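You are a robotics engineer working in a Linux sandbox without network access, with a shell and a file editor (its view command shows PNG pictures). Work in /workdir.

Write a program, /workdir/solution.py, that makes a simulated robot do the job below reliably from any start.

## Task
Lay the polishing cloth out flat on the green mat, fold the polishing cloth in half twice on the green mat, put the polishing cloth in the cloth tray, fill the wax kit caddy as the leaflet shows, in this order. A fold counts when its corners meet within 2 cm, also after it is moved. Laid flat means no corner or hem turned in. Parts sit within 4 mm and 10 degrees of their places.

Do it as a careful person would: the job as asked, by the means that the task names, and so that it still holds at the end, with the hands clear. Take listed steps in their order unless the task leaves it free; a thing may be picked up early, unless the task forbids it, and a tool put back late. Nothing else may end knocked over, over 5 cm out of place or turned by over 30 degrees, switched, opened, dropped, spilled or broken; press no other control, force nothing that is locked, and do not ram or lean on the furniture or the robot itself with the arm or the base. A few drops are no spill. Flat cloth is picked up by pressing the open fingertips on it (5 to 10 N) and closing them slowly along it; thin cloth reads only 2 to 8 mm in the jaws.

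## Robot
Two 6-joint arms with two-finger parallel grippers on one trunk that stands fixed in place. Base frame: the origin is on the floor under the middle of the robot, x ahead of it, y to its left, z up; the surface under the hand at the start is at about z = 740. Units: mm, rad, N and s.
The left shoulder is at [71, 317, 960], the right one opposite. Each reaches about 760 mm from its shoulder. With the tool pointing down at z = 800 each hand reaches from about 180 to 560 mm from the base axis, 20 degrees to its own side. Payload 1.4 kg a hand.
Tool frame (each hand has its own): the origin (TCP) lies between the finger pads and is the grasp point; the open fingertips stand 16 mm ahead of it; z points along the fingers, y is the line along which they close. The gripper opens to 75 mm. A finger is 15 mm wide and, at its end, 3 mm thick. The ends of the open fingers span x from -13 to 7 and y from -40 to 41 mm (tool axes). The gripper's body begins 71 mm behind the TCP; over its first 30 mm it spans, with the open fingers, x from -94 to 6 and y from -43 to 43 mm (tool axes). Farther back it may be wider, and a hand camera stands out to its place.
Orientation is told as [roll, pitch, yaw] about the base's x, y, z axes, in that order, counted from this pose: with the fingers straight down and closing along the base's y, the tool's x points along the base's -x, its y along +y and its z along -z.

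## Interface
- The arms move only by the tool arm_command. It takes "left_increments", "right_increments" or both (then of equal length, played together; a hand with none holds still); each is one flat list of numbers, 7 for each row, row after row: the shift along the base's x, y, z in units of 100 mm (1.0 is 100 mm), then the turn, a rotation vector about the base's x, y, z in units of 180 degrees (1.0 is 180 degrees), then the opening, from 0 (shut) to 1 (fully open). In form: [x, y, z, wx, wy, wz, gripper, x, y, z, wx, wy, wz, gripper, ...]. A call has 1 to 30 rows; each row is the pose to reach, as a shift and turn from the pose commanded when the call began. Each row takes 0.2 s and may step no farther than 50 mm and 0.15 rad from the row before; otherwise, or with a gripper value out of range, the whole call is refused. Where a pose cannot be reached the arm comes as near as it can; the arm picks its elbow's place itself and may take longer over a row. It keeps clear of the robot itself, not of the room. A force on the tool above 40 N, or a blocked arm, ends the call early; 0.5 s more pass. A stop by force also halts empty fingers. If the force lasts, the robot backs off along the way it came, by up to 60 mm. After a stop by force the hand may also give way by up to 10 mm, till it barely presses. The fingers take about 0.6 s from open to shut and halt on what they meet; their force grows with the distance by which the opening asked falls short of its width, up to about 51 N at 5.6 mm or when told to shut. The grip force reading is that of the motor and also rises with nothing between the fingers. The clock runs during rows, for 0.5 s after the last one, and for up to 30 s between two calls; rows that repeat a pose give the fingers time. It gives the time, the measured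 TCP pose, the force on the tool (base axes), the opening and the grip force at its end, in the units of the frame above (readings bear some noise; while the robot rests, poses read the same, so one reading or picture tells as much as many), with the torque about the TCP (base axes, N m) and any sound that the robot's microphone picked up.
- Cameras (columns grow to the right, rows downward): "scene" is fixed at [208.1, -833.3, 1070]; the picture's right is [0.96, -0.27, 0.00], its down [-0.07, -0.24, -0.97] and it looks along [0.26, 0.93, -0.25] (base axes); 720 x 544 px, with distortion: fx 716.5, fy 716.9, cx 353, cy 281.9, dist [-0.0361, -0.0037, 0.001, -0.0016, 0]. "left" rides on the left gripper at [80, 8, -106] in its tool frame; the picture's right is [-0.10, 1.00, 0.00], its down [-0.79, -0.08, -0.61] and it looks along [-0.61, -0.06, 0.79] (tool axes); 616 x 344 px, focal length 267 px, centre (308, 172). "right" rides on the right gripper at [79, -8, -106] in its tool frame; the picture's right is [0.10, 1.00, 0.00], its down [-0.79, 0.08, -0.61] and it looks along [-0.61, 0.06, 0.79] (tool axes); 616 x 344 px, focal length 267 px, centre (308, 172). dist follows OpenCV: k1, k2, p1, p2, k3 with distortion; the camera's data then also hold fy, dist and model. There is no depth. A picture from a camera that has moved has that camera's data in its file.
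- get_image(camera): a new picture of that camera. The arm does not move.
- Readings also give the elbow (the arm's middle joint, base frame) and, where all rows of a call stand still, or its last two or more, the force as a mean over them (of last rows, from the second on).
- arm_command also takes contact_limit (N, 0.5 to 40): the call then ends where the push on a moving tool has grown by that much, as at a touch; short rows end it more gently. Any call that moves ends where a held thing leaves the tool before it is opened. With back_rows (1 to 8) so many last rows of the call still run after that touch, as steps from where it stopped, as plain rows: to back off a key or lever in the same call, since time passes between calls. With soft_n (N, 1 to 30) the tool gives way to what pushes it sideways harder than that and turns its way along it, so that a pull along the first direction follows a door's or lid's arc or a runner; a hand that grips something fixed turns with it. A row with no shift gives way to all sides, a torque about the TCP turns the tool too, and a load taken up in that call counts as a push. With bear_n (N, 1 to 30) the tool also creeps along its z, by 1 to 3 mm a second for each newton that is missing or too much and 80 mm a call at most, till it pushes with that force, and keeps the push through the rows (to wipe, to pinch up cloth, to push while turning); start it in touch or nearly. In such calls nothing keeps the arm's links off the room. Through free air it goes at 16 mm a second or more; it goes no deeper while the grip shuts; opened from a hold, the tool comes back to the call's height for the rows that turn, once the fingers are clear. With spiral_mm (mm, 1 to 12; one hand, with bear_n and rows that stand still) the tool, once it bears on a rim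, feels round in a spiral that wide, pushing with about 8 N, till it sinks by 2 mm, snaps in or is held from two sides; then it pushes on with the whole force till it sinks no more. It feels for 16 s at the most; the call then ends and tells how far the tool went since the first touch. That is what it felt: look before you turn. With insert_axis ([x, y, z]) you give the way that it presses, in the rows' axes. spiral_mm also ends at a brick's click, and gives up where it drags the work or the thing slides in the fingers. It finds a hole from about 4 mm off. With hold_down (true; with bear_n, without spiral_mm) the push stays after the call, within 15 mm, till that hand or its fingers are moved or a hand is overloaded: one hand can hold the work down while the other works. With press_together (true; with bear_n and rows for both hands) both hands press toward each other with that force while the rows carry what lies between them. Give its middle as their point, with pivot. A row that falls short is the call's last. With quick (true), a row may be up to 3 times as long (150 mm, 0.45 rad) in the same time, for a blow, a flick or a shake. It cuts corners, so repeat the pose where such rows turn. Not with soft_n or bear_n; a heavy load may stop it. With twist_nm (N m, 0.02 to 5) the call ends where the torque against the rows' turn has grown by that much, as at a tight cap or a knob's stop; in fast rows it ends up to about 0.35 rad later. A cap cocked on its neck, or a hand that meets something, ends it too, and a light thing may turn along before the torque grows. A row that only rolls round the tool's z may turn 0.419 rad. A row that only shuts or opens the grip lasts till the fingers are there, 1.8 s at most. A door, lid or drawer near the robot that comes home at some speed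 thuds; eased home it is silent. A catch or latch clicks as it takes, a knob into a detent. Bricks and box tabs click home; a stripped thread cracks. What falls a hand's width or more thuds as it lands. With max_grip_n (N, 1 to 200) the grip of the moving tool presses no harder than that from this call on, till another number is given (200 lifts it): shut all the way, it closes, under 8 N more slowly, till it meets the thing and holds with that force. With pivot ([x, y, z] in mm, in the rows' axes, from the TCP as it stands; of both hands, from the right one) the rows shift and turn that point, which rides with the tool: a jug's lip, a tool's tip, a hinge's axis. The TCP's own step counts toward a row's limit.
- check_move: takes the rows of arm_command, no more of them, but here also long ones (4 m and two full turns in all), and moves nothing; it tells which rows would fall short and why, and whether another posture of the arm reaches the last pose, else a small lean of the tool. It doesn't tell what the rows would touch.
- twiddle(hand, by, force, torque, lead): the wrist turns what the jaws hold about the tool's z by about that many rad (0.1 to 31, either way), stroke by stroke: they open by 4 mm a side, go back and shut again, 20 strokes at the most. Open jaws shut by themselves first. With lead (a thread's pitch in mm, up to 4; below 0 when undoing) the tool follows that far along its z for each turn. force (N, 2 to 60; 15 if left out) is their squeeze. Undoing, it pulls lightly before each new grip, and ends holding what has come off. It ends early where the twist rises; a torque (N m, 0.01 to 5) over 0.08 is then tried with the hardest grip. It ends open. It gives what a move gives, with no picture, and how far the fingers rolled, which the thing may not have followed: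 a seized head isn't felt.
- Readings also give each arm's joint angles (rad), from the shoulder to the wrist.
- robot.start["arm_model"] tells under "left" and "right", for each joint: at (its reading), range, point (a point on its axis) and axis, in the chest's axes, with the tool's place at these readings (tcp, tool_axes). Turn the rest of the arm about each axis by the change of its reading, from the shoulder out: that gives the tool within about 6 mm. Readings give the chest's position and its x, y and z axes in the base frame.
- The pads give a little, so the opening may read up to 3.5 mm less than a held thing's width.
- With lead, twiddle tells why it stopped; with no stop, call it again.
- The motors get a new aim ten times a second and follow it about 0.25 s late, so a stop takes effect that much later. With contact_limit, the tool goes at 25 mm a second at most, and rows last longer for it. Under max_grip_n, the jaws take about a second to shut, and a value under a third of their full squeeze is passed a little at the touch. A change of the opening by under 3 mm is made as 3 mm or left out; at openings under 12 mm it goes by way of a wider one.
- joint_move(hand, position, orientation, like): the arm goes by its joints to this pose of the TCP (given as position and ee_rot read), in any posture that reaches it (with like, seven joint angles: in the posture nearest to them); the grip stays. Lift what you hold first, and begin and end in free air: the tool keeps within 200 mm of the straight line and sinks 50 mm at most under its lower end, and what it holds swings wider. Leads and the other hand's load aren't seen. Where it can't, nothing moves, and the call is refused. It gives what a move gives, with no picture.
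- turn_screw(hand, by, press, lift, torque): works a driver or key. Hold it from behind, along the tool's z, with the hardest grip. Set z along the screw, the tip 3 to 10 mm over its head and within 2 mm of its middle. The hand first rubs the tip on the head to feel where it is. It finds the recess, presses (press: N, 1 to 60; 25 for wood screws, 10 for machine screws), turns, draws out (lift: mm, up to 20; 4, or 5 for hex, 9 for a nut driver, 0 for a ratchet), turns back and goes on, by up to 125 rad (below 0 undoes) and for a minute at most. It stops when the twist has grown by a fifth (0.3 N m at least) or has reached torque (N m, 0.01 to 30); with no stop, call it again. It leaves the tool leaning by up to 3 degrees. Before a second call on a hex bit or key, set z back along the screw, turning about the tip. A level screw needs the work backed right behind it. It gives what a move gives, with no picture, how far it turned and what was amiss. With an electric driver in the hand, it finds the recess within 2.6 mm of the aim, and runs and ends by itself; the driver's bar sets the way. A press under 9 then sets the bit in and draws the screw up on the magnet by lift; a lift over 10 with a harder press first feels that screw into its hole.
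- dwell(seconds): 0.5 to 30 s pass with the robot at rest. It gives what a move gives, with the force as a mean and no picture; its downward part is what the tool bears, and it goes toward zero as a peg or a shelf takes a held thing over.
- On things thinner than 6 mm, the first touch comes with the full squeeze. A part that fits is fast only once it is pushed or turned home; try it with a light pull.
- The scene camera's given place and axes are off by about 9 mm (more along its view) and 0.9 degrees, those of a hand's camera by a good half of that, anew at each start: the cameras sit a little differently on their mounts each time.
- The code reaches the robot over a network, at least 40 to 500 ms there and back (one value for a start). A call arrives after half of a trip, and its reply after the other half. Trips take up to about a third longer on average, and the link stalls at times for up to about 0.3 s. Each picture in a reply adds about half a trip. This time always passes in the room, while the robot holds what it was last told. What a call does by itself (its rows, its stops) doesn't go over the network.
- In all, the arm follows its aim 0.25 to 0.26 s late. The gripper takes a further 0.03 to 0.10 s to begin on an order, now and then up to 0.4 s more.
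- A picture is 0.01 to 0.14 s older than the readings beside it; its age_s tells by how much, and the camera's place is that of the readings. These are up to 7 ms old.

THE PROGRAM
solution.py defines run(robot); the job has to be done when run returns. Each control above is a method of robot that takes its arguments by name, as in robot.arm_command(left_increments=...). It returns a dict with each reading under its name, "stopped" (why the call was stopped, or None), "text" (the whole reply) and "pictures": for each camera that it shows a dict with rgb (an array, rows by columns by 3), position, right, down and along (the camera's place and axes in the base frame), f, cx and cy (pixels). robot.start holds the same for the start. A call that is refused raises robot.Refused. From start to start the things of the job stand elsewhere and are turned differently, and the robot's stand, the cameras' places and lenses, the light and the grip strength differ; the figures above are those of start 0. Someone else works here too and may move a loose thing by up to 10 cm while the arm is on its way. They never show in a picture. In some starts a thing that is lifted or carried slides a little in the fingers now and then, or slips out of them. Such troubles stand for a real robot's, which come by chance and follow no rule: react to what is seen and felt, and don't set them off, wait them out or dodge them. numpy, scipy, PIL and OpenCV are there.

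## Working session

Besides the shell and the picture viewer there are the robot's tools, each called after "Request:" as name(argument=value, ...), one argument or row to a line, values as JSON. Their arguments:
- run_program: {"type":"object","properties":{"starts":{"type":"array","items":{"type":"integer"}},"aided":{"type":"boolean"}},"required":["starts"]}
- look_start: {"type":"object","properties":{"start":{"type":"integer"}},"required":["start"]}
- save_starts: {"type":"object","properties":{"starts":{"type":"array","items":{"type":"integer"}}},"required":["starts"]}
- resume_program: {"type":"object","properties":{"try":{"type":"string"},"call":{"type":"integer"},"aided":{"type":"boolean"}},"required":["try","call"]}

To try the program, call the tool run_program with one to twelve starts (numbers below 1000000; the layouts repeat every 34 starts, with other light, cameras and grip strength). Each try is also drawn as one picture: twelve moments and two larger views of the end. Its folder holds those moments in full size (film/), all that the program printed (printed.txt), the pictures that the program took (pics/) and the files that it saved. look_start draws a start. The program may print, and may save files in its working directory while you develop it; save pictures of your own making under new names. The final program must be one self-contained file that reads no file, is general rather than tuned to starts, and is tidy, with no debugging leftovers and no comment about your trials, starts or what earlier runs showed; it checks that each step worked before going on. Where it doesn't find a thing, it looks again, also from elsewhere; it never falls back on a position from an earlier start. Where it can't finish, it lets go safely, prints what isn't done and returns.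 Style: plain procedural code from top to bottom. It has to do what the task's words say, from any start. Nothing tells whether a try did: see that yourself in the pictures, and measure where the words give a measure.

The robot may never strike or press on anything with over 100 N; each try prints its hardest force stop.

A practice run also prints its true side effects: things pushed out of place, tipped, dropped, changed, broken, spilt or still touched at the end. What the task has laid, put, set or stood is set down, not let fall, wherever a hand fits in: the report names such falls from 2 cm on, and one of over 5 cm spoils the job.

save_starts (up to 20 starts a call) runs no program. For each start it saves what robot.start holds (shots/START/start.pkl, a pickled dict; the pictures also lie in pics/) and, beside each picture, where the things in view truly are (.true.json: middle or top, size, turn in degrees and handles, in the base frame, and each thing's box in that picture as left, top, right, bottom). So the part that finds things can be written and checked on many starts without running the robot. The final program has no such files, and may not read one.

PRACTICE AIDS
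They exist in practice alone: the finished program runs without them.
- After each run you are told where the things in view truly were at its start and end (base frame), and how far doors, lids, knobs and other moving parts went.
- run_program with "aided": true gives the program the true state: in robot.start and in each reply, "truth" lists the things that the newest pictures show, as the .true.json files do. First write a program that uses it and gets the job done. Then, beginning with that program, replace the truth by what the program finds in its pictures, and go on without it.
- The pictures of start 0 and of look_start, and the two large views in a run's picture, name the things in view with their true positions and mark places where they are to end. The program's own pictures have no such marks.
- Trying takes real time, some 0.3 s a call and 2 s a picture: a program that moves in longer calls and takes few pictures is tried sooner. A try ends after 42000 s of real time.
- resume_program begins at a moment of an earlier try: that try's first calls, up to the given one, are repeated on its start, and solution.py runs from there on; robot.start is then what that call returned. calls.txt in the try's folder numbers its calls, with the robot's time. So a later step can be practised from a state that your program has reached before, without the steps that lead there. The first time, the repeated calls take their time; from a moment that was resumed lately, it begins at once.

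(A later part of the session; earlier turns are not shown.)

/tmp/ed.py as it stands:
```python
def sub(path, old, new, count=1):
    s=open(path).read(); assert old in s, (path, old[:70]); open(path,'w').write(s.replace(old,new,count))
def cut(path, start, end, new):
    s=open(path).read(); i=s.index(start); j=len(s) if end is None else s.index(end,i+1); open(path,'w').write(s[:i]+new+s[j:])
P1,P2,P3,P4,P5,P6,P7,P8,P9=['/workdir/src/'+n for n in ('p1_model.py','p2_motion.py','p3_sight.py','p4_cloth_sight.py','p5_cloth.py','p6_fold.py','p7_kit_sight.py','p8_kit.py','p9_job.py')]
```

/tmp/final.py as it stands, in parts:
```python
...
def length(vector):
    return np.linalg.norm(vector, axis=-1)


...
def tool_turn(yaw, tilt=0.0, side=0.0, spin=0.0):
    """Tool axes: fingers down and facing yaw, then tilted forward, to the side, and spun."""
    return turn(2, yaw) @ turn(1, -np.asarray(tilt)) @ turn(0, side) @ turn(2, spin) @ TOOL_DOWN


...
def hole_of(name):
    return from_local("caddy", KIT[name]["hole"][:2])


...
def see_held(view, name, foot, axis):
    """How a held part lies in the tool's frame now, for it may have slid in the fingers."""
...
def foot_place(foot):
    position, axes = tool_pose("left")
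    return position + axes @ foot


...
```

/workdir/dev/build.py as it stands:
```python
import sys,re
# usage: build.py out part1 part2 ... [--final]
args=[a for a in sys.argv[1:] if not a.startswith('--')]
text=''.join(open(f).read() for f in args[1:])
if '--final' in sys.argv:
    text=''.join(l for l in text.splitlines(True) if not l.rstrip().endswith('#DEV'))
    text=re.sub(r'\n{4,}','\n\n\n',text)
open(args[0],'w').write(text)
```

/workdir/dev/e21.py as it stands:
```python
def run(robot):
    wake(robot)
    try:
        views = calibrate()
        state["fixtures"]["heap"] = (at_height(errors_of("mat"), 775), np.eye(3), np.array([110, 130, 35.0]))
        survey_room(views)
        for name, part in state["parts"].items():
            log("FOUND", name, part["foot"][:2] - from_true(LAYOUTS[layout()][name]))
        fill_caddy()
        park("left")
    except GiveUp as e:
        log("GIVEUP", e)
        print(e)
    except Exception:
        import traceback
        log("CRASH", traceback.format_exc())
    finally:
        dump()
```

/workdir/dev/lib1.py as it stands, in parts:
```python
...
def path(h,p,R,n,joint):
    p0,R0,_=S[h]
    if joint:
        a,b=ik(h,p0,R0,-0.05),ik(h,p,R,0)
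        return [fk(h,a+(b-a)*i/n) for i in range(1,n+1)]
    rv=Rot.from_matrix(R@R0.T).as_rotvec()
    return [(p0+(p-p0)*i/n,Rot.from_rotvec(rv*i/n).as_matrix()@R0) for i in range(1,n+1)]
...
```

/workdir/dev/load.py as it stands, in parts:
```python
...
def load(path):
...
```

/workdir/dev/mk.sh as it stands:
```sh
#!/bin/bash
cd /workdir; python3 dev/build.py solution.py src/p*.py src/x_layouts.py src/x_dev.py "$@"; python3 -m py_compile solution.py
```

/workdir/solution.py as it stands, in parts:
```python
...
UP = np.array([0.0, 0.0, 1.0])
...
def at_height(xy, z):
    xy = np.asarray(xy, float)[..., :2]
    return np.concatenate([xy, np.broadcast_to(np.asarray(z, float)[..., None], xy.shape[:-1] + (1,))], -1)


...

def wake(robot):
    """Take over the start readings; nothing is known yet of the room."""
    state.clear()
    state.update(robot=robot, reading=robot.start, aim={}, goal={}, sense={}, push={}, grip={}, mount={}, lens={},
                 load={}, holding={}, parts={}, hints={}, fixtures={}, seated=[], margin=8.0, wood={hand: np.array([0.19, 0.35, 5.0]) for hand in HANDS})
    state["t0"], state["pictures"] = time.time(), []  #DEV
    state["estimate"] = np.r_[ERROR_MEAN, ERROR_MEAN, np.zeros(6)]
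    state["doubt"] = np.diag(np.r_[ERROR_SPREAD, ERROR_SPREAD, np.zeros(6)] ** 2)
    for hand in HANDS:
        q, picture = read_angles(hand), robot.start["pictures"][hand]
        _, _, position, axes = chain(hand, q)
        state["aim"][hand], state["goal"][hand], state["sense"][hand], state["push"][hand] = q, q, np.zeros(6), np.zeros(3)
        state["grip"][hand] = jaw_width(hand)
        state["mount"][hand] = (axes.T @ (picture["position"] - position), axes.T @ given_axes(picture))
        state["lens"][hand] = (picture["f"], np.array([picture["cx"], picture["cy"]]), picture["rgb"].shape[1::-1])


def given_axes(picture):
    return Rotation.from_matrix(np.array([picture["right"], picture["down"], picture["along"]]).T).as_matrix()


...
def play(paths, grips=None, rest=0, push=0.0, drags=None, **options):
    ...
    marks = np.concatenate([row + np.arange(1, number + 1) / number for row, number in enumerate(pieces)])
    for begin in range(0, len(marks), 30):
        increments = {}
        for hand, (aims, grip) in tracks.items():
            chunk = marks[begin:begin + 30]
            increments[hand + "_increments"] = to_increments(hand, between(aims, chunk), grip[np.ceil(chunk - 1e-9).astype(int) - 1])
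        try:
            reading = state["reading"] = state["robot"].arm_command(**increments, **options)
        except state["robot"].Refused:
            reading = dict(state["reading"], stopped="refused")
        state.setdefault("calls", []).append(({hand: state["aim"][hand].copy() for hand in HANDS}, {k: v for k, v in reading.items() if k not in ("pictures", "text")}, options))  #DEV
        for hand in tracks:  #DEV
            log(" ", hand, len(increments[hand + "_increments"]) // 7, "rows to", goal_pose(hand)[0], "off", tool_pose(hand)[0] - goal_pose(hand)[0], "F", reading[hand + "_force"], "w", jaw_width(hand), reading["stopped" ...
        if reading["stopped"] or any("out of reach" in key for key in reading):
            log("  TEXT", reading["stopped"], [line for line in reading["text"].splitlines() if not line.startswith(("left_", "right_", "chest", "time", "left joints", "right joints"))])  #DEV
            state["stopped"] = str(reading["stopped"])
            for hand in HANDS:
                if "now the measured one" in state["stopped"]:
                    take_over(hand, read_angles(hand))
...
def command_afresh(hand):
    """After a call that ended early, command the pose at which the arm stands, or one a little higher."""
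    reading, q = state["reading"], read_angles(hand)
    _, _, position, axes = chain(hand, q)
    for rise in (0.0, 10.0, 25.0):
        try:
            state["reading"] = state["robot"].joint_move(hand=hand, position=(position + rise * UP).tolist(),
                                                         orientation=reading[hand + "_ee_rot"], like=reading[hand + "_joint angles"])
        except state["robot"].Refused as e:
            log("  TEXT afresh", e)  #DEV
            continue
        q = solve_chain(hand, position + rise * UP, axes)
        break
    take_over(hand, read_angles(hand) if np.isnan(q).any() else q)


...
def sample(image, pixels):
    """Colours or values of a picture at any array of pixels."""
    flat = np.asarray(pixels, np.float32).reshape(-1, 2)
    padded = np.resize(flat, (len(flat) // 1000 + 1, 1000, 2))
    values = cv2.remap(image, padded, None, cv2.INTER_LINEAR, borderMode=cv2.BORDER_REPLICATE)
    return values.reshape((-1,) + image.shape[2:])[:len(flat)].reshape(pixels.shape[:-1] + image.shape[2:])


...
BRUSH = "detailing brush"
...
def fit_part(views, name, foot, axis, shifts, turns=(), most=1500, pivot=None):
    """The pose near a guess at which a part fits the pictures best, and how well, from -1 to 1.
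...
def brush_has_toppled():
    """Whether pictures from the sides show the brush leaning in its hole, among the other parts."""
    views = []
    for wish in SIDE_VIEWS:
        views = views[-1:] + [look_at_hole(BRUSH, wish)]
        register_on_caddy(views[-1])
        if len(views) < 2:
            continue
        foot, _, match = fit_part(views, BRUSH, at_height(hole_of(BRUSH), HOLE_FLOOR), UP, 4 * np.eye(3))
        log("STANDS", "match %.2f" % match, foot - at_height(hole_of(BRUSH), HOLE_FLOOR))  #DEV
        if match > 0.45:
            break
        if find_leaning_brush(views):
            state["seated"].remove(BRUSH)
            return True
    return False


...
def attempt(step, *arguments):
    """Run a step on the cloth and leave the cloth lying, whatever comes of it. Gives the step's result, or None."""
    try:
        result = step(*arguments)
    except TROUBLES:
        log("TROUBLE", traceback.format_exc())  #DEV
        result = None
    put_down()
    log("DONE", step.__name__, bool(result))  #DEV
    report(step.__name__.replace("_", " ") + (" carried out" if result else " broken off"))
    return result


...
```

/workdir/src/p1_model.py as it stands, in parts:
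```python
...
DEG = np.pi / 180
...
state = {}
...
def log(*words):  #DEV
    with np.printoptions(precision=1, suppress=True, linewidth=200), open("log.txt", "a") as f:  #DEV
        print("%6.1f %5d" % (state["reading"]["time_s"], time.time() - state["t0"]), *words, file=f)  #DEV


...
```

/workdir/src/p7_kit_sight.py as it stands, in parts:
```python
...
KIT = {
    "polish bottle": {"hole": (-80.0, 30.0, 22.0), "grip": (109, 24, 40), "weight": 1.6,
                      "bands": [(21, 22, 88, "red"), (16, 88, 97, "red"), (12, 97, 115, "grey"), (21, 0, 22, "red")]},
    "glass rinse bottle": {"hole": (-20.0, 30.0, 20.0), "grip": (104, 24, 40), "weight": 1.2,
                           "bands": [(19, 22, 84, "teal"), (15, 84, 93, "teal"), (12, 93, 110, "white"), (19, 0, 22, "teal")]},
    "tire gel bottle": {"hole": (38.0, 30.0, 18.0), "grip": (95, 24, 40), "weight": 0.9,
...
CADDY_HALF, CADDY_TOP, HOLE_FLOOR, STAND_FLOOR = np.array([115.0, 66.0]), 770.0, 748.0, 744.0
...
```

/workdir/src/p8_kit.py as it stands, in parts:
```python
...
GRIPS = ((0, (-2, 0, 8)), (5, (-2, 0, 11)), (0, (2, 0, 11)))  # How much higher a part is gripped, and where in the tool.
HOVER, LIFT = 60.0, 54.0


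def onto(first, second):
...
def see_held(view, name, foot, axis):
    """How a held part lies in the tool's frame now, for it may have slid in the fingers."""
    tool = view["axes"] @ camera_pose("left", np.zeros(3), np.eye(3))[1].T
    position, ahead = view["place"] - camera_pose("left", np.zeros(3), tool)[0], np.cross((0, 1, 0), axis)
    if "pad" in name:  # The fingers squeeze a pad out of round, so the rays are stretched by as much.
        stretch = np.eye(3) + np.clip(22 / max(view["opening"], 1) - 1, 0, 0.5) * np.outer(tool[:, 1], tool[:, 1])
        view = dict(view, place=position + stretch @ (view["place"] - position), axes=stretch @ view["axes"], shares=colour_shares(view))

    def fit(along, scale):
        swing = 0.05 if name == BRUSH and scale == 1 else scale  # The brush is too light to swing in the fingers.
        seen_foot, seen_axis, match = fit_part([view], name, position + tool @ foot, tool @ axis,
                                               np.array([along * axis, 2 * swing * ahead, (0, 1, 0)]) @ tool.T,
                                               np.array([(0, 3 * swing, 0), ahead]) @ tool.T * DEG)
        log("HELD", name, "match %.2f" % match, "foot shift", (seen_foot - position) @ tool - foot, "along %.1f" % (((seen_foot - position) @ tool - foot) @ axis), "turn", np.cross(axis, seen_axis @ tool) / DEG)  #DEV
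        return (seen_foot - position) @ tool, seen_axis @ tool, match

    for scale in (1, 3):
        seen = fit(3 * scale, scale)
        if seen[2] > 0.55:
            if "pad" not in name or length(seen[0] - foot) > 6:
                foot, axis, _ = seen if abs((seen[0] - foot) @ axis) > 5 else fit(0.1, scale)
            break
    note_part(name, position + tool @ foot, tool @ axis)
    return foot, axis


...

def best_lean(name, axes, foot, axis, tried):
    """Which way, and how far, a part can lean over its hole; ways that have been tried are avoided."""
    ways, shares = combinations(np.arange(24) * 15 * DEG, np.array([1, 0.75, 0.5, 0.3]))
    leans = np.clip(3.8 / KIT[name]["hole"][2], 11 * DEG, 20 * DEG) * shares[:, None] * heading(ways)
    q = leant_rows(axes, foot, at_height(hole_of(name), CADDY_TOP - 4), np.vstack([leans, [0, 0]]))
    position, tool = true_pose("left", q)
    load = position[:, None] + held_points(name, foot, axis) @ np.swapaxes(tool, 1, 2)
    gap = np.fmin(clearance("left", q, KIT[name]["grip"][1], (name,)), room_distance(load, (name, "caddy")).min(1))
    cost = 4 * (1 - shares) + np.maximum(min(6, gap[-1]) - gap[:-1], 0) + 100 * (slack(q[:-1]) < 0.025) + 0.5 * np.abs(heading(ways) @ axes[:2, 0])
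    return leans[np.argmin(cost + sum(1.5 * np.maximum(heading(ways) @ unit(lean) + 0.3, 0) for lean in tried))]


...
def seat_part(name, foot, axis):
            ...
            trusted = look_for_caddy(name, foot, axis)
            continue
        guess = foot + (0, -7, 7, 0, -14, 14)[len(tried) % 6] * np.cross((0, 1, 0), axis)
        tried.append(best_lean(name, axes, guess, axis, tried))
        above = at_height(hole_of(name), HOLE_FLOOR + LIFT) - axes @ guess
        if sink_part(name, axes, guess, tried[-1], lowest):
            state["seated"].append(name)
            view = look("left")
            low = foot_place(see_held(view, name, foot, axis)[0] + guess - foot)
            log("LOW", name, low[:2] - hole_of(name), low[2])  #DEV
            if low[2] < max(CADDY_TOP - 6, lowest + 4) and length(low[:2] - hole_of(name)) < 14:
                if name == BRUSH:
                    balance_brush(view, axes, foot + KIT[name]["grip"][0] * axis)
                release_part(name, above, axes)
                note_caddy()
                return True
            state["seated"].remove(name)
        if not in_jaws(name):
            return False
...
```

```bash
cd /workdir; sed -n 150,284p src/p7_kit_sight.py; sed -n 369,395p src/p7_kit_sight.py
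```

```text
    height, rise = np.sum(origin * axes, 1, keepdims=True), axes @ ways.T + 1e-6
    flat = np.maximum(1 - rise ** 2, 1e-5)
    closest = (height * rise - origin @ ways.T) / flat
    miss = np.maximum(np.sum(origin ** 2, 1, keepdims=True) - height ** 2 - flat * closest ** 2, 0)
    first, last = np.minimum((low - height) / rise, (high - height) / rise), np.maximum((low - height) / rise, (high - height) / rise)
    gaps = np.sqrt(miss + flat * (np.clip(closest, first, last) - closest) ** 2) - radius
    entry = np.where(gaps < 0, np.maximum(first, closest - np.sqrt(np.maximum(radius ** 2 - miss, 0) / flat)), np.inf)
    return gaps.min(0), entry.argmin(0)


def behind_parts(view, ways, ignore=()):
    """Whether these rays meet a known part."""
    hidden = np.zeros(len(ways), bool)
    for name, part in state["parts"].items():
        if name not in ignore:
            hidden |= band_gaps(view["place"], ways, name, part["foot"][None], part["axis"][None])[0][0] < 2.5
    return hidden


def part_patch(view, name, foot, axis, margin, most):
    """Rays through the pixels round a part, what each of them tells for each band, and the area that each stands for."""
    pixels = table_grid((0, 0), view["free"].shape[::-1], 1)
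    coarse = band_gaps(view["place"], unit(rays(view, pixels[::4, ::4])).reshape(-1, 3), name, foot[None], axis[None])[0]
    depth = (foot + 40 * axis - view["place"]) @ view["axes"][:, 2]
    near = cv2.resize(np.uint8(coarse < margin).reshape(pixels[::4, ::4].shape[:2]), None, fx=4, fy=4, interpolation=cv2.INTER_NEAREST)
    stride = max(1, int(np.sqrt(near.sum() / most) + 0.5))
    column, row = pixels[::stride, ::stride][(near & view["free"])[::stride, ::stride] * (depth > 30) > 0].T
    ways, shares = unit(rays(view, np.c_[column, row])), {colour: share[row, column] for colour, share in colour_shares(view).items()}
    pale = shares["grey"] + shares["white"]
    shares.update(grey=np.maximum(pale - 0.5 * shares["white"], shares["dark"] * (shares["wood"] + shares["yellow"])), white=pale,
                  red=shares["red"] + shares["pink"], pink=shares["pink"] + 0.5 * shares["red"])
    lettered = "bottle" in name or "tin" in name
    votes = np.array([0 * pale if colour is None else np.maximum(2 * shares[colour], 0.95 * lettered * pale) - 1
                      for _, _, _, colour in bands_of(name)])
    if foot[2] < HOLE_FLOOR + 3 and bands_of(name)[-1][1] == 0:
        votes[-1] = np.maximum(votes[-1], 0)  # On the table, a bottle's foot mirrors the wood, and the brush's is in a hole.
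    free = ~behind_parts(view, ways, (name,))
    return view["place"], ways[free], votes[:, free], (stride * depth / view["f"]) ** 2


def fit_part(views, name, foot, axis, shifts, turns=(), most=1500, pivot=None):
    """The pose near a guess at which a part fits the pictures best, and how well, from -1 to 1.

    shifts and turns are the vectors by which the guess may be off; it turns about the part's grip, or about the pivot's height.
    """
    shifts, turns, pivot = np.reshape(shifts, (-1, 3)), np.reshape(turns, (-1, 3)), pivot or KIT[name]["grip"][0]
    patches = [part_patch(view, name, foot, axis, 8 + 2 * length(shifts).max() + 150 * length(turns).max(initial=0), most) for view in views]
    patches = [patch for patch in patches if len(patch[1])]

    def poses(numbers):
        axes = spun(numbers[:, len(shifts):] @ turns) @ axis
        return foot + numbers[:, :len(shifts)] @ shifts + pivot * (axis - axes), axes

    def score(numbers):
        total = -2.0 * np.sum(numbers ** 2, 1)
        for place, ways, votes, area in patches:
            gaps, bands = band_gaps(place, ways, name, *poses(numbers))
            total += area * np.sum((gaps < 0) * votes[bands, np.arange(len(ways))], 1)
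        return total

    feet, axes = poses(best_fit(score, np.ones(len(shifts) + len(turns)), 5 + len(shifts) + len(turns), 20 + 10 * len(shifts))[None])
    whole, own, halo = np.zeros(2), np.zeros(2), np.zeros(2)
    telling = np.array([band[3] == bands_of(name)[0][3] for band in bands_of(name)])
    for place, ways, votes, area in patches:
        gaps, bands = (result[0] for result in band_gaps(place, ways, name, feet, axes))
        inside, ring = (gaps < 0) * votes[bands, np.arange(len(ways))], (gaps > 3) & (gaps < 8)
        whole += area * np.sum([inside, np.abs(inside)], 1)
        own += area * np.sum([inside, np.abs(inside)] * telling[bands], 1)
        halo += area * np.sum([ring & (votes[0] > 0.6), ring], 1)
    match = min(whole[0] / (whole[1] + 150), own[0] / (own[1] + 50) + 0.3 + (bands_of(name)[0][3] == "grey")) - halo[0] / (halo[1] + 1)
    return feet[0], axes[0], match


def note_part(name, foot, axis=UP):
    state["parts"][name] = {"foot": foot, "axis": axis}
    if name == BRUSH and foot[2] == STAND_FLOOR:
        state["fixtures"]["stand"] = (at_height(foot, TABLE_Z + 15), np.eye(3), np.array([32, 32, 15.0]))


def astray_poses(views, name):
    """Guesses for a part that has fallen: on the caddy, in its hole, jammed in its mouth, or lying."""
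    radius, low, high, colour = KIT[name]["bands"][0]
    middle, widest = (low + high) / 2, max(band[0] for band in KIT[name]["bands"])
    poses = [(at_height(xy, CADDY_TOP), UP) for xy in colour_peaks(views, colour, CADDY_TOP + middle, radius, 4)
             if box_distance(at_height(xy, CADDY_TOP), state["fixtures"]["caddy"]) < 5]
    ways = at_height(heading(np.arange(6) * np.pi / 3), 0)
    poses += [(at_height(hole_of(name), HOLE_FLOOR), UP)]
    poses += [(at_height(hole_of(name), CADDY_TOP - 8), unit(UP + 0.35 * way)) for way in ways if name != BRUSH]
    for rest in (TABLE_Z, CADDY_TOP - 5):
        poses += [(at_height(xy, rest + widest) - middle * way, way) for xy in colour_peaks(views, colour, rest + widest, radius, 3) for way in ways
                  if (box_distance(at_height(xy, CADDY_TOP), state["fixtures"]["caddy"]) < 5) == (rest > TABLE_Z)]
    return poses


def free_turns(axis, angle):
    """The turns by which the guess of a part that does not stand upright may be off."""
    sideways = unit(np.cross(UP, axis))
    return [] if axis[2] == 1 else [angle * np.cross(axis, sideways), angle * sideways * max(axis[2], 0.3)]


def find_leaning_brush(views):
    """The brush's foot is so narrow that it can topple in its hole. Tells whether the pictures show it so."""
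    fits = [fit_part(views, BRUSH, at_height(hole_of(BRUSH), HOLE_FLOOR + 8) - 8 * axis, axis, 1.5 * np.eye(3)[:2], free_turns(axis, 0.07), 500, 8)
            for axis in unit(UP + 0.47 * at_height(heading(np.arange(10) * np.pi / 5), 0))]
    foot, axis, match = max(fits, key=lambda fit: fit[2] - (fit[1][2] < np.cos(33 * DEG)))
    log("   leaning brush", "match %.2f" % match, "lean %.1f" % (np.arccos(axis[2]) / DEG), to_local("caddy", foot + 62.5 * axis) - KIT[BRUSH]["hole"][:2])  #DEV
    if match > 0.45 and np.cos(33 * DEG) < axis[2] < np.cos(10 * DEG):
        note_part(BRUSH, foot, axis)
        return True
    return False


def find_part(views, name, fallen=False):
    """Search the pictures for a part that stands on the table, or that may have fallen. A doubtful find is kept as a hint."""
    radius, low, high, colour = KIT[name]["bands"][0]
    rest, middle = STAND_FLOOR if name == BRUSH else TABLE_Z, (low + high) / 2
    state["parts"].pop(name, None)
    if name == BRUSH and fallen and find_leaning_brush(views):
        return True
    if name == "buffing pad" and "waxing pad" not in state["parts"]:
        return False  # From above the pads look alike, so the pink one has to be known first.
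    poses = [(at_height(xy, rest), UP) for xy in colour_peaks(views, colour, rest + middle, radius, 8 if colour == "grey" else 4)]
    fits = [fit_part(views, name, foot, axis, 12 * np.eye(3)[:2], free_turns(axis, 0.25), 400)
            for foot, axis in poses + (astray_poses(views, name) if fallen else [])]
    fits = [(match - 0.05 * (axis[2] < 1), foot, axis) for foot, axis, match in fits if not under_leaflet(foot + middle * axis)
            and all(part_distance(foot + middle * axis, other, part["foot"], part["axis"]) > 5 for other, part in state["parts"].items())]
    log("   part", name, [(round(float(match), 2), to_local("mat", foot).round().tolist(), int(foot[2]), round(float(axis[2]), 2)) for match, foot, axis in sorted(fits, key=lambda fit: -fit[0])[:3]])  #DEV
    match, foot, axis = max(fits, key=lambda fit: fit[0], default=(-1, None, None))
    if match > 0.45:
        note_part(name, foot, axis)
    elif match > -0.3:
        state["hints"][name] = foot[:2]
    return match > 0.45


def survey_kit(names, caddy, middle, half, fallen=False):
    """Look over a patch of the table till these parts, and the caddy if asked for, are found. Gives what is still missing."""
    points = middle + table_grid(-half, half + 1, 40).reshape(-1, 2)
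    views, shown, missing = [], np.zeros(len(points)), [name for name in SEARCH_ORDER if name in names] + ["caddy"] * caddy
    state["floor"], state["hints"] = 960.0, {}
    for number in range(11):
        hinted = [name for name in missing if name in state["hints"] and number % 2]
        if hinted:
            hint = state["hints"].pop(hinted[number // 2 % len(hinted)])
            wanted, places = hint + table_grid((-30, -30), (31, 31), 30).reshape(-1, 2), hint + 230 * heading(np.arange(7) * 0.9)
            wish = at_height(places[np.argsort(np.abs(length(places - SHOULDER["left"][:2]) - 330))[number // 2 % 3]], 1060)
        else:
            wanted = points[shown == shown.min()]
            wanted = wanted[length(wanted - wanted[np.argmax(length(wanted - middle))]) < 380]
            wish = at_height(wanted.mean(0) + 110 * heading(np.pi + 2.4 * (number // 3)), 1170)
        views = views[-4:] + [look_from("left", np.vstack([at_height(wanted, z) for z in (TABLE_Z, 840)]), wish, FULL_OPENING)]
        register_on_mat(views[-1])
        shown += (sees(views[-1], at_height(points, TABLE_Z)) & sees(views[-1], at_height(points, 840))) + 0.3 * (length(points[:, None] - wanted).min(1) == 0)
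        if np.mean(shown >= 1) > 0.85 or number >= 3:
            missing = [name for name in missing if not (find_caddy(views) if name == "caddy" else find_part(views, name, fallen))]
            missing = [name for name in missing if name not in hinted or not find_part(views[-1:], name, fallen)]
        if not missing:
            break
    log("MISSING", missing)  #DEV
    return missing
```

```bash
cd /workdir; grep "   part waxing" runs/039_start181/log.txt | cut -c1-220 | tail -8; grep "   part waxing" runs/039_start173/log.txt | cut -c1-220 | tail -6; tail -30 runs/039_start173/log.txt | grep -v "rows to" | cut -c1-160; cat > dev/t50.py <<'EOF'
from load import *
for run,last in (('039_start181',None),('039_start173',None)):
    vs=load(run)
    files=sorted(glob.glob('/workdir/runs/'+run+'/pics/*_[lr]*.png'),key=lambda f:int(os.path.basename(f).split('_')[0]))
    names={int(cv2.imread(f).sum()):os.path.basename(f)[:3] for f in files}
    idx=[names.get(v.get('sum',int(v['rgb'].sum()))) for v in vs]
    print(run, idx[-32:])
EOF
cd dev; python3 t50.py
```

```text
  64.7   175    part waxing pad [(0.85, [7.0, 277.0], 740, 1.0)]
 374.9  1423    part waxing pad [(0.82, [131.0, 516.0], 777, 0.61), (0.67, [128.0, 505.0], 777, 0.22), (0.58, [148.0, 511.0], 770, 0.77)]
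 378.6  1436    part waxing pad [(0.67, [131.0, 514.0], 772, 0.72), (0.59, [153.0, 521.0], 761, 0.96), (0.55, [155.0, 522.0], 760, 0.97)]
 391.2  1471    part waxing pad [(0.76, [141.0, 512.0], 770, 0.76), (0.71, [145.0, 518.0], 762, 0.94), (0.71, [136.0, 512.0], 773, 0.7)]
 435.3  1615    part waxing pad [(0.84, [132.0, 511.0], 797, 0.21), (0.81, [131.0, 516.0], 788, -0.01), (0.77, [134.0, 515.0], 783, 0.09)]
 442.2  1634    part waxing pad [(0.78, [139.0, 512.0], 778, 0.19), (0.65, [131.0, 513.0], 789, -0.03), (0.58, [145.0, 528.0], 788, -0.0)]
 447.1  1646    part waxing pad [(0.78, [127.0, 515.0], 792, 0.32), (0.75, [133.0, 513.0], 785, 0.06), (0.68, [138.0, 532.0], 796, -0.18)]
 452.9  1663    part waxing pad [(0.64, [131.0, 515.0], 787, 0.0), (0.64, [141.0, 520.0], 777, 0.62), (0.63, [125.0, 518.0], 789, 0.37)]
 527.1  1851    part waxing pad [(0.88, [127.0, 498.0], 781, 0.14), (0.81, [118.0, 494.0], 799, 0.15), (0.75, [122.0, 495.0], 798, 0.19)]
 539.0  1880    part waxing pad [(0.73, [126.0, 497.0], 784, 0.07), (0.68, [121.0, 500.0], 791, 0.34), (0.68, [127.0, 497.0], 785, 0.05)]
 546.2  1899    part waxing pad [(0.85, [125.0, 497.0], 782, 0.11), (0.84, [125.0, 520.0], 797, -0.19), (0.73, [116.0, 501.0], 792, 0.31)]
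 554.0  1917    part waxing pad [(0.81, [126.0, 498.0], 785, 0.04), (0.78, [124.0, 498.0], 789, -0.03), (0.76, [115.0, 501.0], 798, 0.17)]
 561.7  1936    part waxing pad [(0.7, [121.0, 500.0], 785, 0.05), (0.7, [120.0, 498.0], 788, -0.01), (0.67, [126.0, 508.0], 784, 0.48)]
 569.4  1954    part waxing pad [(0.76, [117.0, 501.0], 800, 0.14), (0.71, [127.0, 498.0], 790, -0.05), (0.7, [121.0, 497.0], 788, -0.01)]
 554.0  1916   picture 87 left MB 290 ('BRUSH', [-16.6, 17.7], [744.0, 868.0], 'tilt', 29)
 554.0  1916     mat points 58 of 59 rms 0.07 surprise 0.5 shift [-0.   0.1 -0.1] turn [0.1 0.  0. ]
 554.0  1917    part waxing pad [(0.81, [126.0, 498.0], 785, 0.04), (0.78, [124.0, 498.0], 789, -0.03), (0.76, [115.0, 501.0], 798, 0.17)]
 554.0  1917 MISSING []
 554.0  1919 GRIP waxing pad cost inf None
 554.0  1919 TAKEN waxing pad False
 554.0  1919 FAILED waxing pad None 75.0
 559.1  1929   picture 88 left MB 290 ('BRUSH', [-16.6, 17.7], [744.0, 868.0], 'tilt', 29)
 559.1  1929     mat points 224 of 235 rms 0.10 surprise 1.0 shift [ 0.2  0.7 -0. ] turn [-0.1 -0.1  0. ]
 561.7  1935   picture 89 left MB 290 ('BRUSH', [-16.6, 17.7], [744.0, 868.0], 'tilt', 29)
 561.7  1935     mat points 61 of 61 rms 0.11 surprise 0.2 shift [-0.  0. -0.] turn [0. 0. 0.]
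 561.7  1936    part waxing pad [(0.7, [121.0, 500.0], 785, 0.05), (0.7, [120.0, 498.0], 788, -0.01), (0.67, [126.0, 508.0], 784, 0.48)]
 561.7  1936 MISSING []
 561.7  1937 GRIP waxing pad cost inf None
 561.7  1937 TAKEN waxing pad False
 561.7  1937 FAILED waxing pad None 75.0
 566.8  1947   picture 90 left MB 290 ('BRUSH', [-16.6, 17.7], [744.0, 868.0], 'tilt', 29)
 566.8  1947     mat points 77 of 78 rms 0.10 surprise 0.8 shift [-0.   0.1 -0.1] turn [0.1 0.1 0.1]
 569.4  1953   picture 91 left MB 290 ('BRUSH', [-16.6, 17.7], [744.0, 868.0], 'tilt', 29)
 569.4  1953     mat points 103 of 109 rms 0.09 surprise 0.6 shift [ 0.3 -0.  -0. ] turn [ 0.  -0.   0.1]
 569.4  1954    part waxing pad [(0.76, [117.0, 501.0], 800, 0.14), (0.71, [127.0, 498.0], 790, -0.05), (0.7, [121.0, 497.0], 788, -0.01)]
 569.4  1954 MISSING []
 569.4  1956 GRIP waxing pad cost inf None
 569.4  1956 TAKEN waxing pad False
 569.4  1956 FAILED waxing pad None 75.0
 569.4  1956 GIVEUP the waxing pad is not in the caddy
039_start181 ['207', '210', '213', '218', '220', '223', '225', '227', '232', '237', '240', '242', '244', '247', '249', '251', '253', '255', '258', '260', '266', '269', '271', '273', '275', '280', '282', '284', '286', '288', '290', '292']
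039_start173 ['211', '213', '216', '218', '223', '229', '234', '240', '245', '247', '254', '261', '263', '266', '268', '274', '277', '279', '281', '283', '286', '288', '290', '292', '294', '296', '298', '301', '303', '305', '307', '309']
```

```bash
cd /workdir; python3 - <<'EOF'
import glob,re
for d in sorted(glob.glob('runs/03[2-9]_start*')):
    try: L=[l for l in open(d+'/log.txt') if re.search(r' (HELD|LOW|SEATED|SINK|GRIP|FAILED) ',l)]
    except: continue
    for i,l in enumerate(L):
        if ' LOW ' in l and 'pad' in l:
            j=i-1; H=[]
            while ' HELD ' in L[j]: H.insert(0,L[j]); j-=1
            hs=[(re.search(r'match (\S+)',h).group(1), re.search(r'turn \[\s*\S+\s+(\S+)',h).group(1), re.search(r'along (\S+)',h).group(1)) for h in H]
            k=i+1; S=[]
            while k<len(L) and ' SEATED ' in L[k]: S.append(re.search(r'match (\S+)',L[k]).group(1)); k+=1
            ok=bool(S) and float(S[-1])>0.45
            if not ok or float(hs[0][0])<0.55 or abs(float(hs[-1][1]))>5: print(d[5:], l.split()[3], hs, 'z %.0f'%float(l.split()[-1]), 'OK' if ok else ('BAD' if S else 'notreleased'))
EOF
```

```text
035_start71 buffing [('0.25', '0.2', '0.4'), ('0.22', '-0.2', '-0.1')] z 748 OK
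035_start71 waxing [('-0.05', '-0.3', '-0.1'), ('0.04', '2.2', '0.3')] z 766 notreleased
035_start71 waxing [('-0.00', '0.3', '0.6'), ('0.15', '2.2', '0.6')] z 761 OK
035_start74 buffing [('0.00', '-0.', '-0.0'), ('0.00', '0.', '-0.1')] z 750 OK
035_start76 buffing [('0.51', '-0.', '1.2'), ('0.54', '0.6', '3.1')] z 745 OK
035_start94 waxing [('0.55', '1.1', '-1.0'), ('0.63', '15.9', '-6.8')] z 742 OK
037_start26 waxing [('0.23', '2.3', '-4.6'), ('0.29', '6.9', '-14.7')] z 753 OK
037_start6 buffing [('0.11', '-0.2', '-0.2'), ('0.17', '-0.3', '-0.9')] z 748 OK
038_start139 buffing [('0.04', '0.6', '1.4'), ('0.05', '1.2', '1.6')] z 748 OK
038_start139 waxing [('0.00', '-0.', '-0.0'), ('0.00', '-0.1', '-0.1')] z 754 OK
038_start142 buffing [('0.00', '-0.', '-0.0'), ('0.00', '-0.1', '-0.1')] z 747 OK
038_start147 waxing [('0.22', '1.4', '0.6'), ('0.27', '4.9', '-2.6')] z 748 OK
038_start154 waxing [('0.74', '7.1', '1.2'), ('0.74', '6.1', '0.2')] z 751 OK
038_start165 buffing [('0.00', '-0.', '-0.0'), ('0.00', '-0.1', '-0.1')] z 746 OK
038_start165 waxing [('0.00', '-0.', '-0.0'), ('0.00', '-0.1', '-0.1')] z 766 OK
039_start170 waxing [('0.42', '-0.9', '-0.7'), ('0.47', '-2.2', '-0.4')] z 760 OK
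039_start173 buffing [('0.00', '-0.', '-0.0'), ('0.00', '-0.1', '-0.1')] z 751 OK
039_start173 waxing [('-0.38', '-1.1', '-3.4'), ('0.52', '24.4', '10.9')] z 763 BAD
039_start176 buffing [('0.00', '-0.', '-0.0'), ('0.00', '-0.', '-0.2')] z 745 OK
039_start176 waxing [('0.19', '-6.8', '5.4'), ('0.30', '-9.3', '14.5')] z 750 OK
039_start178 buffing [('0.02', '0.6', '0.4'), ('-0.13', '-0.1', '-0.1')] z 748 OK
039_start178 waxing [('0.00', '-0.', '-0.0'), ('0.00', '-0.1', '-0.1')] z 760 OK
039_start181 waxing [('-0.10', '8.2', '-0.8'), ('0.15', '20.6', '-2.6')] z 759 BAD
039_start189 waxing [('0.24', '-1.8', '-0.7'), ('0.15', '-6.1', '-6.9')] z 748 OK
039_start196 waxing [('0.21', '1.1', '-0.9'), ('0.14', '6.3', '-6.7')] z 748 OK
039_start199 buffing [('0.00', '-0.', '-0.0'), ('0.00', '-0.1', '-0.1')] z 749 OK
039_start199 waxing [('-0.03', '-0.7', '2.9'), ('-0.12', '-2.1', '3.7')] z 758 OK
```

```bash
cd /workdir; cat > /tmp/e2.py <<'EOF'
exec(open('/tmp/ed.py').read())
sub(P8,'''HOVER, LIFT = 60.0, 54.0
''','''HOVER, LIFT = 60.0, 54.0
MOST_SWING = 17 * DEG  # A part that has swung farther in the fingers has caught on its hole's rim.
''')
sub(P8,'''    for scale in (1, 3):
        seen = fit(3 * scale, scale)
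        if seen[2] > 0.55:
            if "pad" not in name or length(seen[0] - foot) > 6:
                foot, axis, _ = seen if abs((seen[0] - foot) @ axis) > 5 else fit(0.1, scale)
            break
''','''    match = 1.0
    for scale in (1, 3):
        seen = fit(3 * scale, scale)
        if seen[2] > 0.55:
            if "pad" not in name or length(seen[0] - foot) > 6:
                foot, axis, _ = seen if abs((seen[0] - foot) @ axis) > 5 else fit(0.1, scale)
            break
        if "pad" in name and seen[2] > match + 0.2 and seen[1] @ axis < np.cos(MOST_SWING):
            foot, axis, _ = seen  # Even half hidden, a pad shows that it has swung so far.
        match = seen[2]
''')
sub(P8,'''            low = foot_place(see_held(view, name, foot, axis)[0] + guess - foot)
''','''            seen_foot, seen_axis = see_held(view, name, foot, axis)
            low = foot_place(seen_foot + guess - foot)
            caught = low[2] > HOLE_FLOOR + 6 and seen_axis @ axis < np.cos(MOST_SWING)
''')
sub(P8,'''            if low[2] < max(CADDY_TOP - 6, lowest + 4) and length(low[:2] - hole_of(name)) < 14:''','''            if low[2] < max(CADDY_TOP - 6, lowest + 4) and length(low[:2] - hole_of(name)) < 14 and not caught:''')
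sub(P8,'''"""The hand""" ''' if False else 'def best_lean','def best_lean')
EOF
python3 /tmp/e2.py; dev/mk.sh dev/e21.py; cat > dev/t50.py <<'EOF'
from load import *
for run,pics,tilt,point,higher in (('039_start181',('225','227','232','237'),28,(-2,0,11),5),('039_start178',None,35,(-2,0,11),5)):
    vs=load(run)
    files=sorted(glob.glob('/workdir/runs/'+run+'/pics/*_[lr]*.png'),key=lambda f:int(os.path.basename(f).split('_')[0]))
    names={int(cv2.imread(f).sum()):os.path.basename(f)[:3] for f in files}
    axis=tool_turn(0.0,tilt*DEG)[2]; foot=np.array(point)-(48+higher)*axis
    for k,v in enumerate(vs):
        n=names.get(v.get('sum',int(v['rgb'].sum())))
        if (n in pics if pics else k>len(vs)-12 and 10<v['opening']<22):
            state['seated']=[p for p in KIT if p!='waxing pad' or n=='237']
            f,a=see_held(v,'waxing pad',foot,axis)
            print(run,n,f-foot,'swing %.1f'%(np.arccos(min(a@axis,1))/DEG))
EOF
cd dev; python3 t50.py; cd ..; for d in runs/038_start*; do grep -m1 -h "STOWED\|GIVEUP" $d/log.txt | awk -v d=$d '{printf "%s sim %d real %d ratio %.1f\n", d,$1,$2,$2/$1}'; done
```

```text
039_start181 225 [0. 0. 0.] swing 0.0
039_start181 227 [0. 0. 0.] swing 0.0
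039_start181 232 [0. 0. 0.] swing 0.0
039_start181 237 [13.1  1.2 -6.4] swing 22.2
039_start178 204 [0. 0. 0.] swing 0.0
039_start178 206 [0. 0. 0.] swing 0.0
039_start178 209 [0. 0. 0.] swing 0.0
039_start178 211 [0. 0. 0.] swing 0.0
039_start178 215 [0. 0. 0.] swing 0.0
runs/038_start136 sim 533 real 3322 ratio 6.2
runs/038_start137 sim 841 real 4547 ratio 5.4
runs/038_start139 sim 673 real 3741 ratio 5.6
runs/038_start142 sim 940 real 5354 ratio 5.7
runs/038_start147 sim 562 real 3580 ratio 6.4
runs/038_start148 sim 873 real 5104 ratio 5.8
runs/038_start152 sim 694 real 4178 ratio 6.0
runs/038_start154 sim 638 real 3639 ratio 5.7
runs/038_start162 sim 938 real 5671 ratio 6.0
runs/038_start163 sim 572 real 3159 ratio 5.5
runs/038_start165 sim 882 real 5582 ratio 6.3
runs/038_start169 sim 1025 real 5649 ratio 5.5
```

```bash
cd /workdir; python3 dev/build.py solution.py src/p*.py --final && python3 - <<'EOF'
import dis,builtins,types,re,ast,importlib.util
src=open('/workdir/solution.py').read()
spec=importlib.util.spec_from_file_location('s','/workdir/solution.py'); m=importlib.util.module_from_spec(spec); spec.loader.exec_module(m)
used=set()
def walk(c):
    for i in dis.get_instructions(c):
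        if i.opname in('LOAD_GLOBAL','LOAD_NAME'):
            used.add(i.argval)
            if not hasattr(m,i.argval) and not hasattr(builtins,i.argval) and i.argval!='__name__': print('UNDEFINED',c.co_name,i.argval)
    for k in c.co_consts:
        if isinstance(k,types.CodeType): walk(k)
walk(compile(src,'s','exec'))
print('unused globals:',[n for n in vars(m) if n not in used and not n.startswith('__') and n!='run'])
t=ast.parse(src)
for f in ast.walk(t):
    if isinstance(f,ast.FunctionDef):
        st={n.id for n in ast.walk(f) if isinstance(n,ast.Name) and isinstance(n.ctx,ast.Store)}|{a.arg for a in f.args.args}|{h.name for h in ast.walk(f) if isinstance(h,ast.ExceptHandler) and h.name}
        ld={n.id for n in ast.walk(f) if isinstance(n,ast.Name) and isinstance(n.ctx,ast.Load)}
        u=[x for x in st-ld if x!='_']
        if u: print('unused locals',f.name,u)
keys=set(re.findall(r'state(?:\[|\.get\(|\.pop\(|\.setdefault\()"([a-z_ 0-9]+)"',src)); print(sorted(keys))
for k in sorted(keys):
    if not re.search(r'\b%s='%k,src[src.index('def wake'):src.index('def given_axes')]): print(k, [l.strip()[:110] for l in src.splitlines() if 'state["%s"]'%k in l or '("%s"'%k in l][:3])
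print(len(src.splitlines()),'lines')
EOF
grep -n -i "truth\|DEV\b\|layout\|trial\|open(\|lenient\|\"tag\"\|earlier run\|start [0-9]" solution.py | cut -c1-170
```

```text
unused globals: ['maximum_filter1d', 'on_plane']
unused locals command_afresh ['e']
unused locals brush_has_toppled ['foot']
['aim', 'carried', 'doubt', 'estimate', 'fixtures', 'floor', 'goal', 'grip', 'hints', 'holding', 'lens', 'load', 'margin', 'mount', 'parts', 'push', 'reading', 'robot', 'seated', 'sense', 'stopped', 'wood']
carried ['state["load"]["left"], state["carried"] = (KIT[name]["weight"], held_foot + 0.45 * height * held_axis), name', 'release_part(state["carried"], place, goal_pose("left")[1])']
doubt ['state["doubt"] = np.diag(np.r_[ERROR_SPREAD, ERROR_SPREAD, np.zeros(6)] ** 2)', 'gain = state["doubt"] @ slopes.T @ np.linalg.inv(slopes @ state["doubt"] @ slopes.T + noise)', 'state["doubt"] = state["doubt"] - gain @ slopes @ state["doubt"]']
estimate ['return state["estimate"][SLOTS[name]]', 'state["estimate"] = np.r_[ERROR_MEAN, ERROR_MEAN, np.zeros(6)]', 'slopes = np.zeros((6, len(state["estimate"])))']
floor ['clear = (clearance(hand, q[batch], opening, tuple(ignore) + (() if OTHER[hand] in state["holding"] else ("arm"', 'state["floor"] = 930.0', 'state["floor"] = 870.0']
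stopped ['state["stopped"] = str(reading["stopped"])', 'if "now the measured one" in state["stopped"]:', 'if "left the tool" not in state["stopped"]:']
2869 lines
593:        trials = best + spread * random.normal(size=(24, 2, 5, 3)) * (random.random((24, 2, 5, 1)) < 0.35)
594:        trials[0] = best
596:        for hand, lean in zip(HANDS, np.moveaxis(blend @ trials, 1, 0)):
602:        best = trials[chosen]
2067:    """The numbers near zero that score best: random trials, drawn ever closer round the best ones."""
2070:        trials = middle + random.normal(size=(count, len(spread))) @ root.T
2071:        good = trials[np.argsort(-score(trials))[:count // 5]]
2361:    for _, yaw, view in sorted(tried, key=lambda trial: -trial[0])[:4]:
```

```bash
cd /workdir; grep -n "maximum_filter1d\|on_plane" src/p*.py src/x_dev.py | cut -c1-140; grep -n "def on_plane" -A6 src/p3_sight.py; grep -n '"floor"' src/p*.py | cut -c1-110
```

```text
src/p1_model.py:11:from scipy.ndimage import gaussian_filter1d, maximum_filter1d, minimum_filter1d
src/p3_sight.py:13:def on_plane(view, pixels, z):
13:def on_plane(view, pixels, z):
14-    ray = rays(view, pixels)
15-    return view["place"] + ray * ((z - view["place"][2]) / np.minimum(ray[..., 2], -1e-3))[..., None]
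16-
17-
18-def sample(image, pixels):
19-    """Colours or values of a picture at any array of pixels."""
src/p3_sight.py:234:        clear = (clearance(hand, q[batch], opening, tuple(ignore) + (() if OTHER[hand] in 
src/p3_sight.py:326:    state["floor"] = 930.0
src/p4_cloth_sight.py:110:    state["floor"] = 870.0
src/p7_kit_sight.py:373:    state["floor"], state["hints"] = 960.0, {}
src/p8_kit.py:279:    state["floor"] = 1030.0
src/p8_kit.py:291:    floor, state["floor"] = at_height(hole_of(name), HOLE_FLOOR), 930.0
```

```bash
cd /workdir; cat > /tmp/e3.py <<'EOF'
exec(open('/tmp/ed.py').read())
sub(P1,'gaussian_filter1d, maximum_filter1d, minimum_filter1d','gaussian_filter1d, minimum_filter1d')
s=open(P3).read(); i=s.index('def on_plane'); j=s.index('def sample(')
open('/workdir/src/x_dev.py','a').write('\n\n'+s[i:j]); open(P3,'w').write(s[:i]+s[j:])
sub(P2,'''        except state["robot"].Refused as e:
            log("  TEXT afresh", e)  #DEV
''','''        except state["robot"].Refused:
            log("  TEXT afresh", traceback.format_exc())  #DEV
''')
sub(P8,'''        foot, _, match = fit_part(views, BRUSH, at_height(hole_of(BRUSH), HOLE_FLOOR), UP, 4 * np.eye(3))
        log("STANDS", "match %.2f" % match, foot - at_height(hole_of(BRUSH), HOLE_FLOOR))  #DEV
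''','''        match = fit_part(views, BRUSH, at_height(hole_of(BRUSH), HOLE_FLOOR), UP, 4 * np.eye(3))[2]
        log("STANDS", "match %.2f" % match)  #DEV
''')
EOF
python3 /tmp/e3.py; python3 dev/build.py solution.py src/p*.py --final && python3 - <<'EOF'
import dis,builtins,types,importlib.util,pickle,glob
src=open('/workdir/solution.py').read()
spec=importlib.util.spec_from_file_location('s','/workdir/solution.py'); m=importlib.util.module_from_spec(spec); spec.loader.exec_module(m)
def walk(c):
    for i in dis.get_instructions(c):
        if i.opname in('LOAD_GLOBAL','LOAD_NAME') and not hasattr(m,i.argval) and not hasattr(builtins,i.argval): print('UNDEFINED',c.co_name,i.argval)
    for k in c.co_consts:
        if isinstance(k,types.CodeType): walk(k)
walk(compile(src,'s','exec')); print('ok',len(src.splitlines()))
EOF
cp solution.py dev/final_a.py; sed -n '/^def look(/,/^def /p' solution.py | head -30; tail -95 solution.py
```

```text
ok 2864
def look(hand):
    """A new picture with the best known pose of its camera."""
    picture = state["robot"].get_image(camera=hand)
    picture = picture["pictures"][hand]
    place, turned = state["mount"][hand]
    axes = given_axes(picture) @ turned.T
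    q = solve_chain(hand, picture["position"] - axes @ place, axes)
    view = {"hand": hand, "rgb": picture["rgb"], "q": read_angles(hand) if np.isnan(q).any() else q,
            "sense": read_sense(hand), "opening": jaw_width(hand), "other": read_angles(OTHER[hand]), "f": picture["f"],
            "centre": np.array([picture["cx"], picture["cy"]])}
    place_view(view)
    return view


def place_view(view):
    """Set the parts into their holes in the leaflet's order; the brush is looked at again at the end, as it topples easily."""
    park("right")
    state["margin"] = 0.0
    if "caddy" in survey_kit(KIT, True, from_local("mat", KIT_MIDDLE), KIT_HALF) and "caddy" not in state["fixtures"]:
        raise GiveUp("the caddy was not found")
    for name in KIT:
        put_in(name)
        report("the %s stands in the caddy" % name)
    if brush_has_toppled():
        report("the %s has toppled and is set in again" % BRUSH)
        put_in(BRUSH)

# ---------------------------------------------------------------- the job

PATIENCE = 3000.0  # After so many seconds the cloth is not begun on again.


def attempt(step, *arguments):
    """Run a step on the cloth and leave the cloth lying, whatever comes of it. Gives the step's result, or None."""
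    try:
        result = step(*arguments)
    except TROUBLES:
        result = None
    put_down()
    report(step.__name__.replace("_", " ") + (" carried out" if result else " broken off"))
    return result


def smoothed():
    """Pull a nearly flat cloth taut, and again while that helps. Gives its outline and tips."""
    (outline, tips), least = survey_cloth(), 0.75
    for _ in range(4):
        share = share_of(outline)
        if share < least or lies_flat(outline, 5) or not attempt(pull_taut, outline):
            break
        (outline, tips), least = survey_cloth(), min(share + 0.03, 0.94)
    return outline, tips


def lay_flat():
    """Open up the cloth till it lies flat on the mat. Gives its outline."""
    for _ in range(12):
        outline, tips = smoothed()
        if lies_flat(outline, 20):
            report("the cloth lies flat on the mat")
            return outline
        if state["reading"]["time_s"] > PATIENCE:
            break
        attempt(open_up, outline, tips)
    raise GiveUp("the cloth could not be laid flat")


def put_cloth_away():
    """Lay the cloth flat, fold it twice and put it in the tray. Where a step comes out badly, begin again."""
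    place, way = strip_place()
    for _ in range(8):
        if not attempt(fold_lengthwise, lay_flat(), place, way):
            continue
        outline = survey_cloth()[0]
        crease = is_folded(outline, *STRIP) and attempt(fold_crosswise, outline, way)
        if not (crease and is_folded(survey_cloth()[0], *PACKET)):
            continue
        survey_tray()
        if attempt(stow, *crease) and lies_in_tray():
            report("the folded cloth lies in the tray")
            return
    raise GiveUp("the cloth could not be folded and put in the tray")


def let_go_of_all():
    """Set down what the hands hold, where they are, and draw them clear."""
    put_down()
    if state["load"]:
        place = goal_pose("left")[0]
        slide("left", at_height(place, TABLE_Z + 40), step=5, contact_limit=10)
        release_part(state["carried"], place, goal_pose("left")[1])
    for hand in HANDS:
        park(hand)


def run(robot):
    wake(robot)
    left_to_do = ["lay the cloth flat, fold it twice and put it in the tray", "fill the caddy"]
    try:
        survey_room(calibrate())
        put_cloth_away()
        left_to_do.pop(0)
        fill_caddy()
        report("the job is done")
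    except TROUBLES as trouble:
        report("stopped (%s); not done: %s" % (trouble, "; ".join(left_to_do)))
    try:
        let_go_of_all()
    except TROUBLES as trouble:
        report("the hands could not be drawn clear (%s)" % trouble)
```

```bash
cd /workdir; grep -h "#DEV" src/p*.py | grep -v "^\s*log(" | cut -c1-150; python3 - <<'EOF'
s=open('/workdir/dev/build.py').read()
if 'sections' not in s:
    s=s.replace("    text=re.sub(r'\\n{4,}'","    text=re.sub(r'\\n+(# -{20,})',r'\\n\\n\\n\\1',text)  # sections\n    text=re.sub(r'\\n{4,}'")
    open('/workdir/dev/build.py','w').write(s)
EOF
python3 dev/build.py solution.py src/p*.py --final; python3 -m py_compile solution.py; diff solution.py dev/final_a.py | grep -v "^[0-9]" | sort | uniq -c; cp solution.py dev/final_a.py
```

```text
import pickle, resource, sys, time, traceback  #DEV
def log(*words):  #DEV
    with np.printoptions(precision=1, suppress=True, linewidth=200), open("log.txt", "a") as f:  #DEV
        print("%6.1f %5d" % (state["reading"]["time_s"], time.time() - state["t0"]), *words, file=f)  #DEV
    state["t0"], state["pictures"] = time.time(), []  #DEV
        state.setdefault("calls", []).append(({hand: state["aim"][hand].copy() for hand in HANDS}, {k: v for k, v in reading.items() if k not in ("pic
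        for hand in tracks:  #DEV
    if len(paths) == 2:  #DEV
    state["truth"] = picture.get("truth", [])  #DEV
    for old in state["pictures"]:  #DEV
        if "rgb" in old and sys.getrefcount(old) <= 3:  #DEV
            for key in ("shares", "soft", "free", "rgb"):  #DEV
                old.pop(key, 0)  #DEV
    state["pictures"].append(view)  #DEV
    view["number"], view["time"] = len(state["pictures"]), state["reading"]["time_s"]  #DEV
    view["sum"] = int(picture["rgb"].sum())  #DEV
    state.setdefault("surveys", []).append([view["number"] for view in views])  #DEV
    cloth_truth("survey", (hand, OTHER[hand], "scene"))  #DEV
    state.setdefault("surveys", []).append([view["number"] for view in views])  #DEV
    cloth_truth("tray", ("right", "scene"))  #DEV
             "change": change[k],  #DEV
    for hand in plans:  #DEV
        look(hand)["tag"] = "pinch"  #DEV
    for hand in list(plans) * state.get("detail", 0):  #DEV
        look(hand)["tag"] = "lifted"  #DEV
        if not free.all():  #DEV
    for hand in shifts:  #DEV
        look(hand)["tag"] = "slid"  #DEV
    for hand in hands * state.get("detail", 0):  #DEV
        look(hand)["tag"] = "opened"  #DEV
    shifts = []  #DEV
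        shifts.append(1000 + aside if aside else along or 0)  #DEV
    state.get("detail", 0) and cloth_truth("hanging")  #DEV
    cloth_truth("held")  #DEV
    for hand in list(top) * state.get("detail", 0):  #DEV
        look(hand)["tag"] = "held"  #DEV
    state["detail"] = 1  #DEV
    state["detail"] = 0  #DEV
    if state.get("lenient") and long < most_length + 14 and wide < most_width + 16 and share_of(outline) > least_share - 0.03:  #DEV
        return True  #DEV
    view["tag"] = "edge"  #DEV
            "lean": lean[best], "there": slack(there[best]), "turning": turning[-1],  #DEV
    look(hand)["tag"] = "around"  #DEV
    view["tag"] = "arch"  #DEV
    cloth_truth("hem")  #DEV
    cloth_truth("again")  #DEV
    cloth_truth("dragged")  #DEV
    look(outer)["tag"] = "dragged"  #DEV
    cloth_truth("rim")  #DEV
    cloth_truth("combed")  #DEV
    survey("left", corner, 70, 250)  #DEV
    cloth_truth("taken")  #DEV
    look("right")["tag"] = "drawn"  #DEV
    cloth_truth("drawn")  #DEV
    look("right")["tag"] = "clear"  #DEV
    cloth_truth("clear")  #DEV
    look("right")["tag"] = "around"  #DEV
    cloth_truth("taken")  #DEV
    cloth_truth("lifted")  #DEV
    cloth_truth("held")  #DEV
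    look("right")["tag"] = "held"  #DEV
    look("left")  #DEV
        if time.time() - state["t0"] > state.get("cap", 1e9):  #DEV
            break  #DEV
      6 < 
```

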